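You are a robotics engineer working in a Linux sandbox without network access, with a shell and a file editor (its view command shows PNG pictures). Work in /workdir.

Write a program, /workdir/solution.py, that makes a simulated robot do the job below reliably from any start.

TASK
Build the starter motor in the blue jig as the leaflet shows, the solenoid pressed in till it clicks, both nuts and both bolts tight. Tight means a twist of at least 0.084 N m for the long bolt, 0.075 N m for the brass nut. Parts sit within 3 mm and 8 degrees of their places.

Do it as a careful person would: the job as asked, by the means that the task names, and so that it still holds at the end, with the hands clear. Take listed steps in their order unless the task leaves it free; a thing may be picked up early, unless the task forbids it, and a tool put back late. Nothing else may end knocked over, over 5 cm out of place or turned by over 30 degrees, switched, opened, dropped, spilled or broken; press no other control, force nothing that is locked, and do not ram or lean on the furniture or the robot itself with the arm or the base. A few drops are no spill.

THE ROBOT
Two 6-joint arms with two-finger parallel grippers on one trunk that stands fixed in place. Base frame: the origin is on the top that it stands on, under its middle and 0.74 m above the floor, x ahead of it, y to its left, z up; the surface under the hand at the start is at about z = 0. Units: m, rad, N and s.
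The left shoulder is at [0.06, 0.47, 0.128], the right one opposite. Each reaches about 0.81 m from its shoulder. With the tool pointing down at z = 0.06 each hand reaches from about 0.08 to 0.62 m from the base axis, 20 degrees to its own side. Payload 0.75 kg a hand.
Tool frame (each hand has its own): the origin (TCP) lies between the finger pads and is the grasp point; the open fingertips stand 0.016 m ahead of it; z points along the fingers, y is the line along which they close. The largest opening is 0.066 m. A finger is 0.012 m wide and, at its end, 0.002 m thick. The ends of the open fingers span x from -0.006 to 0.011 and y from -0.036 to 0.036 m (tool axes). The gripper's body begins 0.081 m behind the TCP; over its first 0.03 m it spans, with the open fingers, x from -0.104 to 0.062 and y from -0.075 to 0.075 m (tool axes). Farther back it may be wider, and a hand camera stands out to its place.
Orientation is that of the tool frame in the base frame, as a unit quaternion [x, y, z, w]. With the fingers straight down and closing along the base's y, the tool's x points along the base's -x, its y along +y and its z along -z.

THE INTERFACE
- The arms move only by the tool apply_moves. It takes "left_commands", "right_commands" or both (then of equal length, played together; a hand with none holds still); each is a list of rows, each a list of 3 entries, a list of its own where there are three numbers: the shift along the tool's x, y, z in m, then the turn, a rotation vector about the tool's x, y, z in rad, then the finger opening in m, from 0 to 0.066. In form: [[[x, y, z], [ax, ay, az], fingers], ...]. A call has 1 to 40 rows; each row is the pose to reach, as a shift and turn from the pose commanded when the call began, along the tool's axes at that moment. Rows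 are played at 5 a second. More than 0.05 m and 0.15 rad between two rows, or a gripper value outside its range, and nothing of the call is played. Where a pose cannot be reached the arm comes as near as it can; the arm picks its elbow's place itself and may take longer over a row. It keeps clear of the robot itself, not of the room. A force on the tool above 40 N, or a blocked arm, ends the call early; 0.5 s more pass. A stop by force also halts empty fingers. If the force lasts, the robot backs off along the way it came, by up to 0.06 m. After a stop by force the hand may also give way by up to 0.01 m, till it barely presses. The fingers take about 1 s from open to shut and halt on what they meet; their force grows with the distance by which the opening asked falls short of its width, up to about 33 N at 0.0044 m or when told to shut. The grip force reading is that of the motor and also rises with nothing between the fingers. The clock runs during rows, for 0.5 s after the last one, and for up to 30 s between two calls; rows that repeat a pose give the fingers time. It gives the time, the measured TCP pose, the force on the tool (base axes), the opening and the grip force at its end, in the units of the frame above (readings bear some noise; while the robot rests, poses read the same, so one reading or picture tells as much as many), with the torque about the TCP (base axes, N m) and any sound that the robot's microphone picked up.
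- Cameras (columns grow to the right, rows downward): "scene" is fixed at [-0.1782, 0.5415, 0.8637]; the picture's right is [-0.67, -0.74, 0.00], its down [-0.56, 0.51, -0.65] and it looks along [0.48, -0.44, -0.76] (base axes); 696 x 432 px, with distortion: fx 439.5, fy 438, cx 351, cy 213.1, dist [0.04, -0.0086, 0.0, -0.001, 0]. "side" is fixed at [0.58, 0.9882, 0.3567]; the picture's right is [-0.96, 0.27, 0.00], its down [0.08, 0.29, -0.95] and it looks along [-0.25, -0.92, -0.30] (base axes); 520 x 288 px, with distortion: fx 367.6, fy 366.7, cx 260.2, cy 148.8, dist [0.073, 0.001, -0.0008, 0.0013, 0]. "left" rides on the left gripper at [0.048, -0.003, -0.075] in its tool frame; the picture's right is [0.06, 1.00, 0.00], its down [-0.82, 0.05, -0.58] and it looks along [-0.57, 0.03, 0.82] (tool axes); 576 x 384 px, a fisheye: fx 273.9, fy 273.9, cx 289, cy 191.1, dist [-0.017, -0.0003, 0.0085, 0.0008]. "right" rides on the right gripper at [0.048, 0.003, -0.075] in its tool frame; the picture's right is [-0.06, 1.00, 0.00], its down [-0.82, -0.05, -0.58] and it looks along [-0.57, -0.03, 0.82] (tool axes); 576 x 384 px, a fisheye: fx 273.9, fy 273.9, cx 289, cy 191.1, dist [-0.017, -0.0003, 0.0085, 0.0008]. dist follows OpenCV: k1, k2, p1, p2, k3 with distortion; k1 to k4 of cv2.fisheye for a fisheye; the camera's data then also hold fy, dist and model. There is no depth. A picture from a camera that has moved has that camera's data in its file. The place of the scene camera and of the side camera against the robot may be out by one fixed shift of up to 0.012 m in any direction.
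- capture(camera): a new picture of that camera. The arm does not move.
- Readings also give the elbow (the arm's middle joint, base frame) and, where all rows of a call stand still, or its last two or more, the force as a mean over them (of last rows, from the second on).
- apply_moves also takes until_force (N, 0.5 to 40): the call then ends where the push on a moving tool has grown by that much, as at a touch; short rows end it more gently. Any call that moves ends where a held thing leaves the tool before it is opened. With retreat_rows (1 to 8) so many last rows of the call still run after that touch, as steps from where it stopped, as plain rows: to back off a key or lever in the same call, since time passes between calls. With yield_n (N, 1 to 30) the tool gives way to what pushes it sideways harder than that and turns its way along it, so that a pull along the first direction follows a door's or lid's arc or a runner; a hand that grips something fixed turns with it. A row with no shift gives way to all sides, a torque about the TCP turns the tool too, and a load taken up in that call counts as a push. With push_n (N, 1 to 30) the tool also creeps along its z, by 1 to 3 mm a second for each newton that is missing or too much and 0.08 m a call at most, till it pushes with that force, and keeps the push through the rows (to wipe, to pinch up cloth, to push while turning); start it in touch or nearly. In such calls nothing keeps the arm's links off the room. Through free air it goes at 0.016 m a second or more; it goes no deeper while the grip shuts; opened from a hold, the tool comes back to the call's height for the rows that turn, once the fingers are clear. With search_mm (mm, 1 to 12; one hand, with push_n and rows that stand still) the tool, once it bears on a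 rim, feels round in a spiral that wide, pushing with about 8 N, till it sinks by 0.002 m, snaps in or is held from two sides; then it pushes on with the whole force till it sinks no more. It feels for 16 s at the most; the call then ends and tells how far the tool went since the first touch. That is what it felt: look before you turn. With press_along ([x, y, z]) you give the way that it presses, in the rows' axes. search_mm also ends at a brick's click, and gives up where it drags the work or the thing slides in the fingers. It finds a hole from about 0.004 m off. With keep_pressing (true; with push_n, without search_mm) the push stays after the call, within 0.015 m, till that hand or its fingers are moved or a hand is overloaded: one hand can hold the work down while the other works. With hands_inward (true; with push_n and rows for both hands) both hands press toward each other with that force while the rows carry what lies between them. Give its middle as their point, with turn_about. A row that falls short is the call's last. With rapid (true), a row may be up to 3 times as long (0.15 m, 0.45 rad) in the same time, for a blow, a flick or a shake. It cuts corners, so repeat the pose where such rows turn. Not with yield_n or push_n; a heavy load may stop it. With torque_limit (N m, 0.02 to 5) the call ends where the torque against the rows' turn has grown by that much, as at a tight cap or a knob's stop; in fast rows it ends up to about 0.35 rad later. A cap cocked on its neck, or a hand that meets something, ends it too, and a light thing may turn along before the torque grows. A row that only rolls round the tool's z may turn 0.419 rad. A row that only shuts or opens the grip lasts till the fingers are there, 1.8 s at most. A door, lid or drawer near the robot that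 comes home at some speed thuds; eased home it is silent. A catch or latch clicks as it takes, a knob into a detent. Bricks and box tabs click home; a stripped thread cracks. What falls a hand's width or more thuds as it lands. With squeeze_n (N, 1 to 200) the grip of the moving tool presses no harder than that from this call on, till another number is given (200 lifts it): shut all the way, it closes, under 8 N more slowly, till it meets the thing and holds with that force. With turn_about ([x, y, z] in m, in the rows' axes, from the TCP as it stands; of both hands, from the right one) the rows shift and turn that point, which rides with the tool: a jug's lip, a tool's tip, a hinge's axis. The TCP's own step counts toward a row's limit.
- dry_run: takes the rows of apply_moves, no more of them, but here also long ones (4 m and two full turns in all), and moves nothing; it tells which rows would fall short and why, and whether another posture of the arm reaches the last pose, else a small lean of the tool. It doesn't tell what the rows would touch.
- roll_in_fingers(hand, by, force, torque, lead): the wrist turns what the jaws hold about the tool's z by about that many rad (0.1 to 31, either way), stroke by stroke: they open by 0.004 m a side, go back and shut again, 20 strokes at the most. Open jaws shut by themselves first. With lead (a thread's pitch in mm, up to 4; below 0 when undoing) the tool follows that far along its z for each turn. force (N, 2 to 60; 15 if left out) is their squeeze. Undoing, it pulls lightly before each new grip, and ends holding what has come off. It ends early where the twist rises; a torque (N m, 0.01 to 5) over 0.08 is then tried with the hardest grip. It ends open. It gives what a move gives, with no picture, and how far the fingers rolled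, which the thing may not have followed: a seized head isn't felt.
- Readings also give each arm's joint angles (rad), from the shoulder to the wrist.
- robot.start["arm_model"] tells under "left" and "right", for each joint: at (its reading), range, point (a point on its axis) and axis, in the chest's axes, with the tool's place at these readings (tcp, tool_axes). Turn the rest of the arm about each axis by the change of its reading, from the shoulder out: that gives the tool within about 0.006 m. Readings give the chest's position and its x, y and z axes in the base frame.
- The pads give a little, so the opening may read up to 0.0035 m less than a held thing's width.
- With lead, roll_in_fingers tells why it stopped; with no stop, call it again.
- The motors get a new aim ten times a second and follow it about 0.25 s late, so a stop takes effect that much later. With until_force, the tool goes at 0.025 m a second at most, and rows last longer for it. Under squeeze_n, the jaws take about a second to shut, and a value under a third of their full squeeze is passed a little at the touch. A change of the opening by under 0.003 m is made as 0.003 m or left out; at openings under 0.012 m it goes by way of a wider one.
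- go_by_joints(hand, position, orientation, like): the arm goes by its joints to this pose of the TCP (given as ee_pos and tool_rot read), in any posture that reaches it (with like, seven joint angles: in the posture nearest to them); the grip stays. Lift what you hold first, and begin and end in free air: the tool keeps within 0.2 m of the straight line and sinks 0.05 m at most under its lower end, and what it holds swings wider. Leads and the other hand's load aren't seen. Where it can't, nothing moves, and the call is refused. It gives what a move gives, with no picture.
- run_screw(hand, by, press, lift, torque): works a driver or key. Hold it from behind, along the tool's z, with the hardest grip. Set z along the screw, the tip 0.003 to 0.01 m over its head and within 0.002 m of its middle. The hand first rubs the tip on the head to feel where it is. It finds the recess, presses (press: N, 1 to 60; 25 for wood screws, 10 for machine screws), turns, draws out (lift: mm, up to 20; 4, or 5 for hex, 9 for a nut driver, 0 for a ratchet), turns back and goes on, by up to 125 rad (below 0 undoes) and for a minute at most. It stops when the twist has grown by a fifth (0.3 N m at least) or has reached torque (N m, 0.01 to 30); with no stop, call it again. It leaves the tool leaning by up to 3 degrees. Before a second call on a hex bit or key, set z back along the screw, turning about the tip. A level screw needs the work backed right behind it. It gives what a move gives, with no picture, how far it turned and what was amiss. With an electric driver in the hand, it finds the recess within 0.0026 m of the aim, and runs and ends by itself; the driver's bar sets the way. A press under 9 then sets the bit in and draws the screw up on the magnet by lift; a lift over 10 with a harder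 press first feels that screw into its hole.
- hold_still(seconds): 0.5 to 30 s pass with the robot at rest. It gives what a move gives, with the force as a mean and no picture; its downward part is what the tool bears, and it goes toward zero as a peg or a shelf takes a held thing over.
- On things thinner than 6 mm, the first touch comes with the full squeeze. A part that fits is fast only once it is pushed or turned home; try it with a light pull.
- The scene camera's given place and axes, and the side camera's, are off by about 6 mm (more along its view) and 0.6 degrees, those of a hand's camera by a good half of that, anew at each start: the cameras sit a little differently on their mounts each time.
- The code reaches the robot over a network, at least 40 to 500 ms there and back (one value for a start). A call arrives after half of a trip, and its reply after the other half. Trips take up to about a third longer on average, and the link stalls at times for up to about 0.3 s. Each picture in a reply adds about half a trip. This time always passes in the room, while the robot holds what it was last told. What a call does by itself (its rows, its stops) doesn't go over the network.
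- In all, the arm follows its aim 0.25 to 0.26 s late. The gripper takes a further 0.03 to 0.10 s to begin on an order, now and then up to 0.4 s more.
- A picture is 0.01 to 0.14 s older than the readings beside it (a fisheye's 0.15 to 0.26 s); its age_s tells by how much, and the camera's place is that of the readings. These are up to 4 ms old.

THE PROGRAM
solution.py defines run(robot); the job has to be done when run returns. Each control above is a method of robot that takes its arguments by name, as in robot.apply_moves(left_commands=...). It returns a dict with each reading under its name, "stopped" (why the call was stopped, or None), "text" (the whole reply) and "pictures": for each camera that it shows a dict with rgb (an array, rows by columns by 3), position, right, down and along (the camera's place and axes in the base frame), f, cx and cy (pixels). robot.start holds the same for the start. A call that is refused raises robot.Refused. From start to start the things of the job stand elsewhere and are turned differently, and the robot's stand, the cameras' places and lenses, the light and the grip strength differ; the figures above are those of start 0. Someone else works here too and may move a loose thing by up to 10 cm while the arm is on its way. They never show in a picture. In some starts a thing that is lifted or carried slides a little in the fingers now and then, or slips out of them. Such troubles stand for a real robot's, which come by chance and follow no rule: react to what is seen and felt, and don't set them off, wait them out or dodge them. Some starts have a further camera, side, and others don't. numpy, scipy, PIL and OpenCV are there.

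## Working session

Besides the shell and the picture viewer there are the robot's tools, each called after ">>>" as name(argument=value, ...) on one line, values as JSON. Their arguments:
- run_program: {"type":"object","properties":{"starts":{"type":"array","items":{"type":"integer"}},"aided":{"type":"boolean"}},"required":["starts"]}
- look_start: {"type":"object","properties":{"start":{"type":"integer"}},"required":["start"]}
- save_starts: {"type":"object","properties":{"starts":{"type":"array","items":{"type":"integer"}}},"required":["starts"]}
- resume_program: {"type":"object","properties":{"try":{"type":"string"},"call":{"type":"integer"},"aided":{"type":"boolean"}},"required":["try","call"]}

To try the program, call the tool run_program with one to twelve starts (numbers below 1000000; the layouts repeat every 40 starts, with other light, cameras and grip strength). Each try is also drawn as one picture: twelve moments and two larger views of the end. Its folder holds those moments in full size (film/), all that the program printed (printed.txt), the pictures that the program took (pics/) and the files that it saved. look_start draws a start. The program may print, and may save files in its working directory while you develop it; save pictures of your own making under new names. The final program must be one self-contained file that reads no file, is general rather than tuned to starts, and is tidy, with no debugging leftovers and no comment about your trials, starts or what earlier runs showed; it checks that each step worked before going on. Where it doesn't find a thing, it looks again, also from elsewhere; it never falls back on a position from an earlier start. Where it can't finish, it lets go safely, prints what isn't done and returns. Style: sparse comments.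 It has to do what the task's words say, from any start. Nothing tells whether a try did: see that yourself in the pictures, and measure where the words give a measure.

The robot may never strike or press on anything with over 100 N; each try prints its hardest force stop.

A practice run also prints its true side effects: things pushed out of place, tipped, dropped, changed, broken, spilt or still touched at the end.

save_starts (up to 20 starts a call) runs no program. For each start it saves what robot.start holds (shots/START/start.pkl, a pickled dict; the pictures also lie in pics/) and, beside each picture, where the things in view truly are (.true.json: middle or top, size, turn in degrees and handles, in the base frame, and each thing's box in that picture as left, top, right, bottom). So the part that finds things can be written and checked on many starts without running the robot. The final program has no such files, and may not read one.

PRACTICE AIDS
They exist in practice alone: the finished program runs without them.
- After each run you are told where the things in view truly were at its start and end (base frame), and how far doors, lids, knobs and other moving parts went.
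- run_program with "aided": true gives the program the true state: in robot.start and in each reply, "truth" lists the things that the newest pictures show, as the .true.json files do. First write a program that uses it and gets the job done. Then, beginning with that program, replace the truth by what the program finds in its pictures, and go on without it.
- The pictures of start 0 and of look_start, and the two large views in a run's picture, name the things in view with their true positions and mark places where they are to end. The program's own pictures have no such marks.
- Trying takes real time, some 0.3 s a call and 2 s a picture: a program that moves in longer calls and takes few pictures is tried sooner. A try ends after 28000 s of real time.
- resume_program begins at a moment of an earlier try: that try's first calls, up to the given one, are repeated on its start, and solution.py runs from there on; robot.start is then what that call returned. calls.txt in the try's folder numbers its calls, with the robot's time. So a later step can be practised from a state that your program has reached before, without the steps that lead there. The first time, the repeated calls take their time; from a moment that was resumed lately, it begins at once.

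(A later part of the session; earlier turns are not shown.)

```bash
cd /workdir; cat src/k_find.py | sed -n 150,298p; cat src/k_survey.py
```

```text
    def search(self, template):
        """The mean evidence for the template at each site, and the best turn there."""
        strides, flat = np.array(self.cells.strides[:3]) // self.cells.itemsize, self.cells.ravel()
        starts = np.round((self.sites - self.origin) / CELL).astype(int) @ strides
        offsets = np.round(apply(template.turns, template.points) / CELL).astype(int) @ strides + template.stuffs
        scores = np.array([sum(flat.take(starts + offset, mode='clip') for offset in row) / len(row) for row in offsets])
        return scores.max(0), scores.argmax(0)


def best_views(views, thing, count):
    """The views that show most of a thing."""
    def worth(view):
        points = apply(inv(Sight.product(view.camera)) @ thing.T, thing.shape.skin[:60])
        return view.picture.shows(view.picture.pixels(points)).mean() ** 2 / norm(points.mean(0)) ** 2

    return [view for view in sorted(views, key=worth, reverse=True)[:count] if worth(view) > 0.5]


def settle(room, views, thing, place=0.004, twirl=0.15, lean=0.03):
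    """Fits a thing that is roughly placed to the edges in the views; gives its sights."""
    guess = Guess(thing.T, (place, place, 0.0015 + 0.02 * lean), (lean, lean, twirl), thing.shape.middle)
    sights = sights_of(room, best_views(views, thing, 4), [thing], {thing: [guess]})
    nudges = [Guess(s.view.tool.T, 0.001, 0.002) for s in sights]
    for s, nudge in zip(sights, nudges):
        s.camera = [nudge, s.view.arm.mount]
    for _ in range(1 if lean < 0.1 else 3):
        hunt(sights, guess, 1600)
    fit(sights, [guess, *nudges], (2, 1.5, 1, 0.7))
    thing.T = guess.T
    return sights


def credit(sights):
    """The agreement, less where other things hide most of what should be seen."""
    whole = sum(len(outline(s.picture, s.shape, s.relative())) for s in sights)
    return agreement(sights) * min(1, 2.5 * sum(len(s.k) for s in sights) / (whole + 1))


def touches(room, thing, gap):
    skin = apply(thing.T, thing.shape.skin[:300])
    return any(t.shape.distance(apply(inv(t.T), skin), gap).min() < gap for t in room.things
               if t is not thing and not t.lost and norm(t.middle - thing.middle) < t.shape.radius + thing.shape.radius + gap)


def stand_up(room, thing):
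    """Puts a thing that stands free and nearly upright on the bench exactly so."""
    if lean_of(thing.T) < 0.2 and thing.T[2, 3] < 0.0025 and not touches(room, thing, 0.002):
        level = pose(axes=upright(thing.T)[:3, :3])
        thing.T = shift(*(thing.middle - apply(level, thing.shape.middle))[:2]) @ level


def clashes(thing, other):
    """Whether two things would have to reach into each other."""
    if norm(thing.middle - other.middle) > thing.shape.radius + other.shape.radius:
        return False
    small, large = sorted((thing, other), key=lambda t: t.shape.radius)
    points = apply(small.T, small.shape.skin[:300])
    away = large.shape.distance(apply(inv(large.T), points), 0.02)
    if large.name not in PARTS:
        return (away < (0.015 if large.name == 'leaflet' else -0.003)).mean() > 0.25
    rim = ConvexHull(apply(large.T, large.shape.skin)[:, :2]).equations
    return (away < 0.002).mean() > 0.2 or ((points[:, :2] @ rim[:, :2].T + rim[:, 2]).max(1) < 0).mean() > 0.5


def identify(room, views, missing):
    """Finds as many of the missing things as the views show, the surest first; gives those found."""
    volume, found = Volume(room, views), []
    kinds = [template for name in sorted({t.name for t in missing}) for template in templates(name)]
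    means, turns = (np.array(table) for table in zip(*map(volume.search, kinds)))
    worth = np.array([kind.size * (1 - kind.doubt) for kind in kinds])
    hopes, checked = (means + 0.3) * (means > 0) * worth[:, None], []
    for _ in range(400):
        wanted = {t.name: t for t in missing if t not in found}
        hopes[[kind.name not in wanted for kind in kinds]] = 0
        checked = [c for c in checked if c[1].name in wanted and not any(clashes(c[1], t) for t in found[-1:])]
        score, best = max(checked, key=lambda c: c[0], default=(0, None))
        if score > hopes.max(initial=0):
            thing = wanted[best.name]
            thing.T, thing.lost, thing.examined = best.T, False, False
            found.append(thing)
            log('found', thing.name, score, best.note, thing.middle / MM, lean_of(thing.T) / DEG)
            checked = [c for c in checked if c[1] is not best]
            hopes[:, cKDTree(apply(thing.T, thing.shape.skin)[:, :2]).query(volume.sites[:, :2])[0] < 0.004 * (thing.name in PARTS)] = 0
            continue
        if not hopes.any():
            break
        k, site = np.unravel_index(hopes.argmax(), hopes.shape)
        kind, place = kinds[k], volume.sites[site]
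        thing = Thing(kind.name, pose(place) @ kind.turns[turns[k, site]] @ kind.rest)
        hopes[k, np.linalg.norm(volume.sites - place, axis=1) < 0.5 * thing.shape.radius + 0.008] = 0
        if not any(clashes(thing, t) for t in room.things if not t.lost):
            edges, mean = credit(settle(room, views, thing)), volume.mean(kind, thing.T)
            if kind.name in PARTS and edges < 0.5 < mean and touches(room, thing, 0.006):
                leaning = Thing(kind.name, thing.T)
                if (better := credit(settle(room, views, leaning, 0.005, 0.2, 0.2))) > edges + 0.08:
                    thing, edges, mean = leaning, better, volume.mean(kind, leaning.T)
            thing.note = np.array([edges * 10, mean])
            Dev.tried.append((thing.name, thing.T, edges, mean, kind.size))
            if edges > 0.36 and mean > 0.1:
                checked.append((mean * worth[k] * min(1, (edges - 0.25) / 0.45), thing))
    return found


def adjust(room, views):
    """Fits the loose things and the views' hands together."""
    things = [t for t in room.things if not (t.lost or t.seated) and t.name not in ('jig', 'leaflet')]
    guesses = {t: [Guess(t.T, (0.004, 0.004, 0.0005), (0.02, 0.02, 0.05), t.shape.middle)] for t in things}
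    built = [t for t in room.things if t.name == 'jig' or t.seated and not t.covered]
    sights = sights_of(room, views, [*built, *things], guesses)
    fit(sights, [*(chain[0] for chain in guesses.values()), *(view.tool for view in views)], (2.5, 2, 1.5, 1, 0.7))
    for thing in things:
        thing.T = guesses[thing][0].T
        stand_up(room, thing)


def find_bolts(room, views, missing):
    """Looks for the missing bolts in the holes of their stand."""
    for stand, x in itertools.product(room.named('stand'), (-0.022, 0.022)):
        bolt, lost = Thing('bolt', stand.T @ shift(x, 0, 0.004)), [t for t in missing if t.name == 'bolt' and t.lost]
        taken = any(norm(t.middle - bolt.middle) < 0.02 for t in room.named('bolt') if not t.lost)
        if lost and not stand.lost and not taken and (edges := agreement(settle(room, views, bolt, 0.002, 0.4))) > 0.36:
            lost[0].T, lost[0].lost = bolt.T, False
            log('bolt', edges, tw(inv(stand.T) @ bolt.T))


TURNED = ('carrier', 'solenoid', 'cover')
TIERS = (['rack', 'pad', 'stand', 'nose'],
         ['barrel', 'solenoid', 'cover', 'brushes', 'ring', 'bearing', 'armature', 'pinion', 'carrier'],
         ['plunger', 'planet', 'nut', 'bolt'])


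def recognise(room, views):
    """Looks for all that is lost in these views, the large things first."""
    for tier in TIERS:
        find_bolts(room, views, [t for t in room.things if t.name in tier])
        missing = [t for t in room.things if t.lost and t.name in tier]
        if missing and identify(room, views, missing):
            adjust(room, views)


def find_turn(room, views, thing):
    """Tries a thing that looks much the same all round at every turn about its own axis."""
    start, trials = thing.T, []
    for angle in np.arange(8 if thing.name == 'carrier' else 24) * 15 * DEG:
        thing.T = start @ rz(angle)
        trials.append((support(settle(room, views, thing, 0.001, 0.12, 0.02 if lean_of(start) < 0.5 else 0.09)), thing.T))
    thing.T = max(trials, key=lambda trial: trial[0])[1]
    log('turn', thing.name, (np.array([t[0] for t in trials]) * 1000).astype(int))


# ---------------------------------------------------------------- finding the parts

WAYS_OF_LOOKING = (-EZ, unit((-0.3, 0.6, -1)))


def view_of(room, arm, target, distances=(0.3, 0.34), rises=(55, 65, 77, 89), way=-EZ):
    """Brings the hand's camera to the target, looking along this way if it can; gives a list of one view or none."""
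    q, frames = viewpoints(arm, target, distances, rises, 0.15)
    cost = 0.5 * np.abs((q - arm.q) * [1, 1, 1, 1, 1, 0.5]).max(1) - np.minimum(slack(q) / 0.2, 1)
    q = q[np.argsort(cost + 8 * np.linalg.norm(frames[:, :3, 3] - target, axis=1) - 3 * frames[:, :3, 2] @ way)]
    if len(q):
        room.make_way(arm, q[:1])
    if arm.opening < OPEN:
        room.rise(arm)
        arm.set_fingers(OPEN)
    if not room.visit(arm, q):
        return []
    arm.forget()
    return [View(arm)]


def look_round(room, arm, way=-EZ):
    """Views of the arm's half of the bench."""
    targets = [(0.1, 0.2), (0.18, 0.08), (0.3, 0.12), (0.43, 0.07), (0.46, 0.2), (0.58, 0.27), (0.58, 0.44), (0.45, 0.54),
               (0.42, 0.37), (0.3, 0.54), (0.28, 0.4), (0.27, 0.26), (0.14, 0.31)]
    views = [view for x, y in targets for view in view_of(room, arm, np.array([x, y * arm.side, 0]), way=way)]
    room.park(arm)
    return views


def nearest_view(room, target, **wishes):
    """A view from the hand on the target's side or, failing that, from the other one."""
    for arm in sorted(room.arms, key=lambda arm: -arm.side * target[1]):
        if not arm.held and (views := view_of(room, arm, target, **wishes)):
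            return views
    return []


def find_leaflet(room, jig):
    """Fits the leaflet, which stands behind the jig and before the wall."""
    behind = jig.T @ rz(np.pi / 2)
    room.wall = np.r_[behind[:3, 0], behind[:3, 0] @ behind[:3, 3] + 0.405]
    picture = Picture(room.robot.capture(camera='scene')['pictures']['scene'])
    leaflet = Guess(behind @ shift(0.22, -0.02), (0.012, 0.04, 0.002), (0.003, 0.003, 0.03))
    sights = [Sight(picture, [picture.given], shape_of('leaflet'), [leaflet])]
    hunt(sights, leaflet, 10000)
    fit(sights, [leaflet])
    log('leaflet', tw(inv(behind) @ leaflet.T), sights[0].match())
    return Thing('leaflet', leaflet.T)


def wake(room):
    """Calibrates both arms at the jig; gives the views taken for that."""
    views = []
    for arm in room.arms:
        arm.find_aim()
        calibrate_mount(arm, room)
    for arm in room.arms:
        room.park(arm)
    jig = find_jig(room)
    room.things += [jig, find_leaflet(room, jig)]
    for arm in room.arms:
        calibrate_arm(room, arm, jig, views)
        room.park(arm)
    return views


def survey(room, names):
    """Finds these things, looking over the bench again from another side while any is missing."""
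    views = wake(room)
    room.things += [Thing(name, shift(0.5), lost=True) for name in names]
    for way in WAYS_OF_LOOKING:
        for arm in room.arms:
            views += look_round(room, arm, way * (1, arm.side, 1))
        recognise(room, views)
        room.learn(views)
        if not any(t.lost for t in room.things):
            break
    for thing in room.things:
        if thing.name in TURNED and not thing.lost:
            find_turn(room, views, thing)
    room.floor = 0.0


def search(room, thing, way):
    """Looks for a lost thing round its last place, then farther off, then all over the bench."""
    views, last = [], np.clip(thing.middle, (0.12, -0.55, 0), (0.6, 0.55, 0))
    for arm in room.arms:
        room.rise(arm)
    for radius, count in ((0.07, 3), (0.16, 6), (None, 0)):
        for angle in range(count):
            views += nearest_view(room, last + (*polar(radius, 360 * angle / count), 0), way=way)
        for arm in room.arms * (not count):
            views += look_round(room, arm, way * (1, arm.side, 1))
        with contextlib.suppress(Trouble):
            recognise(room, views)
        if not thing.lost:
            return


def examine(room, thing):
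    """Looks at a part from close by, from two sides, unless it plainly stands as it was found."""
    plain = lean_of(thing.T) < 0.1 and not PARTS[thing.name].keyed and thing.name not in TURNED
    if thing.examined or plain:
        return
    views, axis = [], heading(thing.T[:3, 2] if lean_of(thing.T) > 0.5 else -thing.middle)
    for angle in (-50, 50):
        way = -unit((*polar(1, axis / DEG + angle), 1.3))
        views += nearest_view(room, thing.middle, distances=(0.19, 0.23), rises=(45, 55, 70), way=way)
    if views:
        before = thing.T
        adjust(room, views)
        if thing.name in TURNED:
            find_turn(room, views, thing)
        seen = agreement(settle(room, views, thing, 0.001, 0.03))
        log('examine', thing.name, len(views), tw(inv(before) @ thing.T), seen, lean_of(thing.T) / DEG)
        if seen < 0.3:
            thing.T, thing.lost = before, True
            raise Trouble(f"the {thing.name} isn't where it was")
    thing.examined = True
```

```bash
cd /workdir; wc -l src/*.py dev/*.py; cp -r src tmp/src_bak5; cat src/a_geom.py src/b_solid.py
```

```text
   109 src/a_geom.py
   205 src/b_solid.py
   163 src/c_models.py
   241 src/d_vision.py
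   269 src/e_arm.py
   233 src/f_room.py
   152 src/g_look.py
   247 src/h_plan.py
   299 src/i_skills.py
   140 src/j_screws.py
   298 src/k_find.py
   122 src/k_survey.py
   157 src/l_job.py
    21 dev/b1.py
    38 dev/b2.py
    46 dev/b3.py
     3 dev/build.py
    70 dev/bundle.py
    85 dev/calib.py
    35 dev/core0.py
    52 dev/core1.py
    10 dev/crop.py
    18 dev/e1.py
    34 dev/e2.py
    25 dev/e3.py
    48 dev/e4.py
    11 dev/ed.py
    89 dev/hook.py
    11 dev/k1.py
    24 dev/k2.py
    21 dev/kin0.py
    15 dev/leaf.py
    21 dev/lib.py
     7 dev/off.py
     3 dev/opt.py
    15 dev/ov.py
    15 dev/p1.py
     7 dev/refit.py
    10 dev/s0.py
    17 dev/show.py
    16 dev/sm.py
     6 dev/sub.py
    15 dev/t1.py
    17 dev/t10.py
    12 dev/t11.py
    10 dev/t12.py
    33 dev/t2.py
    14 dev/t3.py
    32 dev/t4.py
     5 dev/t5.py
    32 dev/t6.py
    20 dev/t7.py
    18 dev/t8.py
    22 dev/t9.py
    24 dev/tpl.py
    55 dev/util.py
    16 dev/v1.py
     6 dev/v2.py
    36 dev/wcam.py
    28 dev/x1.py
    16 dev/x2.py
    18 dev/x3.py
    20 dev/x4.py
    28 dev/x5.py
    18 dev/x6.py
     9 dev/x7.py
    39 dev/x8.py
  3951 total
"""Builds the geared starter motor in the blue jig.

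Every thing is found by fitting a solid model to the edges in the pictures. Lengths are in
metres, except in the model tables, which are in millimetres. Poses are 4 x 4 matrices.
"""
import contextlib
import functools
import itertools

import cv2
import numpy as np
from scipy import ndimage
from scipy.sparse.csgraph import dijkstra
from scipy.spatial import ConvexHull, cKDTree
from scipy.spatial.transform import Rotation

cv2.setNumThreads(1)
MM = 1e-3
DEG = np.pi / 180
EX, EY, EZ = np.eye(3)


# ---------------------------------------------------------------- geometry

def unit(v):
    v = np.asarray(v, float)
    return v / np.maximum(np.linalg.norm(v, axis=-1, keepdims=True), 1e-12)


def norm(v):
    return float(np.linalg.norm(v))


def wrap(angle, period=2 * np.pi):
    return (angle + period / 2) % period - period / 2


def pose(place=(0, 0, 0), axes=None):
    T = np.eye(4)
    T[:3, 3] = place
    if axes is not None:
        T[:3, :3] = axes
    return T


def shift(x=0.0, y=0.0, z=0.0):
    return pose((x, y, z))


def turn(vector):
    return pose(axes=cv2.Rodrigues(np.asarray(vector, float))[0])


def rx(a):
    return turn(a * EX)


def ry(a):
    return turn(a * EY)


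def rz(a):
    return turn(a * EZ)


def inv(T):
    back = np.swapaxes(T, -1, -2).copy()
    back[..., :3, 3] = -np.einsum('...i,...ij->...j', T[..., :3, 3], T[..., :3, :3])
    back[..., 3, :3] = 0
    return back


def apply(T, points):
    return np.asarray(points) @ np.swapaxes(T[..., :3, :3], -1, -2) + (T[:3, 3] if T.ndim == 2 else T[..., None, :3, 3])


def twist(xi):
    return pose(xi[:3], turn(xi[3:])[:3, :3])


def untwist(T):
    return np.r_[T[:3, 3], Rotation.from_matrix(T[:3, :3]).as_rotvec()]


def adjoint(T):
    A = np.zeros((6, 6))
    A[:3, :3] = A[3:, 3:] = T[:3, :3]
    A[:3, 3:] = np.cross(T[:3, 3], T[:3, :3].T).T
    return A


def heading(v):
    return float(np.arctan2(v[1], v[0]))


def between(a, b):
    """The shortest turn that takes direction a to direction b."""
    axis = np.cross(a, b)
    return turn(unit(axis + 1e-9 * EX) * np.arctan2(norm(axis), np.dot(a, b)))


def lean_of(T):
    return float(np.arccos(np.clip(T[2, 2], -1, 1)))


def upright(T):
    """The pose with its z axis stood up, at the same place."""
    return pose(T[:3, 3], between(T[:3, 2], EZ)[:3, :3] @ T[:3, :3])


# ---------------------------------------------------------------- solid models

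DARK, STEEL, BRASS, COPPER, CREAM, BLUE, WOOD, GOLD, OLIVE, WHITE = range(1, 11)
CUT = 0


def spaced(a, b, step):
    n = max(1, int(round(norm(b - a) / step)))
    return a + (b - a) * ((np.arange(n) + 0.5) / n)[:, None]


class Turned:
    """An outline of (radius, height) pairs, anticlockwise, spun about an upright axis."""

    def __init__(self, stuff, outline, at=(0, 0)):
        self.stuff, self.outline, self.at = stuff, np.array(outline, float), np.array(at, float)
        r, low, high = self.outline[:, 0].max(), self.outline[:, 1].min(), self.outline[:, 1].max()
        self.box = np.array([[*(self.at - r), low], [*(self.at + r), high]])

    def holds(self, x, y, z):
        r, inside = np.hypot(x - self.at[0], y - self.at[1]), False
        for (r0, z0), (r1, z1) in zip(self.outline, np.roll(self.outline, -1, 0)):
            if z0 != z1 and r0 + r1 > 0:
                inside = inside ^ (((z0 > z) != (z1 > z)) & (r < r0 + (z - z0) * (r1 - r0) / (z1 - z0)))
        return inside

    def edges(self, step):
        ends = np.roll(self.outline, -1, 0)
        normals = unit((ends - self.outline)[:, ::-1] * [1, -1])

        def spun(rz_pair, angle):
            return np.c_[rz_pair[0] * np.cos(angle), rz_pair[0] * np.sin(angle), np.full(len(angle), rz_pair[1])]

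        centre = np.r_[self.at, 0]
        for k, (a, b) in enumerate(zip(self.outline, ends)):
            if a[0] > 0:
                t = np.linspace(0, 2 * np.pi, max(14, int(2 * np.pi * a[0] / step)), endpoint=False)
                yield spun(a, t) + centre, spun((1, 0), t + np.pi / 2), spun(normals[k - 1], t), spun(normals[k], t)
            if normals[k, 0] > 0.3 and norm(b - a) > 1.6:
                t = np.linspace(0, 2 * np.pi, 40, endpoint=False)
                for p in spaced(a, b, step):
                    yield (spun(p, t) + centre, spun(unit(b - a), t),
                           spun(normals[k], t - t[1] / 2), spun(normals[k], t + t[1] / 2))


class Convex:
    """The convex hull of some corners."""

    def __init__(self, stuff, corners):
        self.stuff, self.hull = stuff, ConvexHull(corners)
        self.planes = np.unique(self.hull.equations.round(6), axis=0)
        self.box = np.array([self.hull.min_bound, self.hull.max_bound])

    def holds(self, x, y, z):
        inside = True
        for a, b, c, d in sorted(self.planes, key=lambda plane: abs(plane[2])):
            inside = inside & (a * x + b * y + d + (c * z if c else 0) < 0)
        return inside

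    def edges(self, step):
        hull = self.hull
        for i, others in enumerate(hull.neighbors):
            for k, j in enumerate(others):
                n1, n2 = hull.equations[i, :3], hull.equations[j, :3]
                if i < j and n1 @ n2 < 0.9999:
                    a, b = hull.points[np.delete(hull.simplices[i], k)]
                    p = spaced(a, b, step)
                    yield p, *(np.tile(v, (len(p), 1)) for v in (unit(b - a), n1, n2))


def tube(stuff, outer, z0, z1, inner=0, at=(0, 0)):
    return Turned(stuff, [(inner, z0), (outer, z0), (outer, z1), (inner, z1)], at)


def polar(r, degrees):
    return r * np.cos(degrees * DEG), r * np.sin(degrees * DEG)


def prism(stuff, corners, z0, z1):
    return Convex(stuff, [(x, y, z) for x, y in corners for z in (z0, z1)])


def plate(stuff, discs, z0, z1):
    """A flat piece stretched round some (x, y, radius) discs."""
    rim = [np.add((x, y), polar(r, a)) for x, y, r in discs
           for a in np.linspace(0, 360, 4 * int(np.clip(r * 0.6, 4, 16)), endpoint=False)]
    return prism(stuff, rim, z0, z1)


def block(stuff, x0, x1, y0, y1, z0, z1, rounded=0, degrees=0):
    corners = [(x, y) for x in (x0 + rounded, x1 - rounded) for y in (y0 + rounded, y1 - rounded)]
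    corners = np.array(corners) @ rz(degrees * DEG)[:2, :2].T
    return plate(stuff, [(x, y, rounded) for x, y in corners], z0, z1) if rounded else prism(stuff, corners, z0, z1)


def hexagon(stuff, flats, z0, z1, at=(0, 0)):
    return prism(stuff, [np.add(at, polar(flats / np.sqrt(3), a)) for a in range(0, 360, 60)], z0, z1)


def wire(stuff, r, *points):
    pieces = []
        across = between(EZ, unit(np.subtract(b, a)))[:3, :2]
        ring = np.array([across @ polar(r, angle) for angle in range(0, 360, 30)])
        pieces.append(Convex(stuff, np.r_[ring + a, ring + b]))
    return pieces


class Shape:
    """Solids added, or cut away, in order; keeps sampled edges, a skin and a voxel grid."""

    def __init__(self, solids, step=2.0, cell=1.0, paint=None):
        self.solids = solids
        boxes = np.array([s.box for s in solids if s.stuff])
        low, high = boxes[:, 0].min(0), boxes[:, 1].max(0)
        self.low, self.high, self.cell = low * MM, high * MM, cell * MM
        self.middle, self.radius = (low + high) / 2 * MM, norm(high - low) / 2 * MM
        self._sample_edges(step)
        self._fill_grid(low, high, cell, step)
        if paint:
            self.skin_stuff[paint.holds(*self.skin.T / MM)] = paint.stuff

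    def _holds(self, points):
        inside = np.zeros(len(points), bool)
        for s in self.solids:
            near = np.flatnonzero(((points > s.box[0]) & (points < s.box[1])).all(1))
            inside[near[s.holds(*points[near].T)]] = s.stuff != CUT
        return inside

    def _sample_edges(self, step):
        P, T, A, B = (np.concatenate(x) for x in zip(*(e for s in self.solids for e in s.edges(step))))
        dot = (A * B).sum(1)
        crease = dot < np.cos(32 * DEG)
        signs = np.array([(1, 1), (1, -1), (-1, 1), (-1, -1)])
        filled = []
        for a, b in signs:
            way = unit((a - b * dot)[:, None] * A + (b - a * dot)[:, None] * B)
            filled.append(self._holds(P + 0.3 * way))
        filled = np.array(filled).T
        count = filled.sum(1)
        facing = np.where((count == 1)[:, None], -signs[filled.argmax(1)], signs[filled.argmin(1)])
        facing[~crease] = 1
        keep = np.where(crease, count % 2 == 1, filled[:, 3] & ~filled[:, 0])
        _, first = np.unique(np.c_[P / 0.3, np.abs(T) * 2].round()[keep], axis=0, return_index=True)
        keep = np.flatnonzero(keep)[np.random.default_rng(0).permutation(first)]
        self.points, self.tangents = (P[keep] * MM).astype('f4'), T[keep].astype('f4')
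        self.faces = np.array([A * facing[:, :1], B * facing[:, 1:]], 'f4')[:, keep]
        self.crease = crease[keep]

    def _fill_grid(self, low, high, cell, step):
        axes = [np.arange(a - 1.5 * cell + 0.01, b + 2 * cell, cell) for a, b in zip(low, high)]
        self.origin = np.array([a[0] for a in axes]) * MM
        self.grid = np.zeros([len(a) for a in axes], np.uint8)
        for s in self.solids:
            part = tuple(slice(*np.searchsorted(a, span)) for a, span in zip(axes, s.box.T))
            inside = s.holds(*np.ix_(*(a[k] for a, k in zip(axes, part))))
            self.grid[part][np.broadcast_to(inside, self.grid[part].shape)] = s.stuff
        full = self.grid > 0
        self.centre = self.origin + np.array(ndimage.center_of_mass(full)) * self.cell
        cells = np.argwhere(full & ~ndimage.binary_erosion(full))
        self.surface = cKDTree(self.origin + cells * self.cell)
        cells = cells[np.random.default_rng(0).permutation(len(cells))]
        cells = cells[np.sort(np.unique((cells * cell / step / 1.25).astype(int), axis=0, return_index=True)[1])]
        around = np.argwhere(np.ones((3, 3, 3))) - 1
        self.skin_normals = unit(-sum(full[tuple((cells + k).T)][:, None] * k for k in around))
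        self.skin_stuff = self.grid[tuple(cells.T)]
        self.skin = self.origin + (cells + 0.5 * self.skin_normals) * self.cell

    def resting(self, up):
        """The pose, over the origin, in which it comes to rest if set down with this side up."""
        rng, arms = np.random.default_rng(0), self.centre - self.points
        for size in [0.002] * 2 + [0.02] * 90 + [0.004] * 8:
            ups = unit(np.r_[[up], up + rng.normal(0, size, (12, 3))])
            heights = (arms @ ups.T).max(0)
            heights[0] -= 0.002 * size
            up = ups[heights.argmin()]
        return shift(z=heights.min()) @ between(up, EZ) @ pose(-self.centre)

    def distance(self, points, most):
        """How far points in the shape's frame are from it, up to most; below zero inside."""
        cells = np.clip(((points - self.origin) / self.cell + 0.5).astype(int), 0, np.array(self.grid.shape) - 1)
        away = np.minimum(self.surface.query(points, distance_upper_bound=most + self.cell)[0], most + self.cell)
        return np.where(self.grid[tuple(cells.T)] > 0, -away, away) - 0.5 * self.cell

    def hides(self, points, eye):
        """Which of the points this shape hides from the eye; all in the shape's frame."""
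        start = ((points - self.origin) / self.cell + 0.5).astype('f4')
        way = unit(eye - points).astype('f4') + np.float32(1e-9)
        size = np.array(self.grid.shape, 'f4')
        t0, t1 = (0.01 - start) / way, (size - 0.01 - start) / way
        enter = np.maximum(np.minimum(t0, t1).max(1), 0)
        leave = np.minimum(np.maximum(t0, t1).min(1), np.linalg.norm(eye - points, axis=1) / self.cell)
        hidden = np.zeros(len(points), bool)
        live = np.flatnonzero(enter < leave)
        steps = np.arange(24, dtype='f4')
        while len(live):
            t = np.minimum(enter[live, None] + steps, leave[live, None].astype('f4'))
            i, j, k = ((start[live, a, None] + way[live, a, None] * t).astype(np.int32) for a in range(3))
            hit = self.grid[i, j, k].any(1)
            hidden[live[hit]] = True
            enter[live] += len(steps)
            live = live[~hit & (enter[live] < leave[live])]
        return hidden
```

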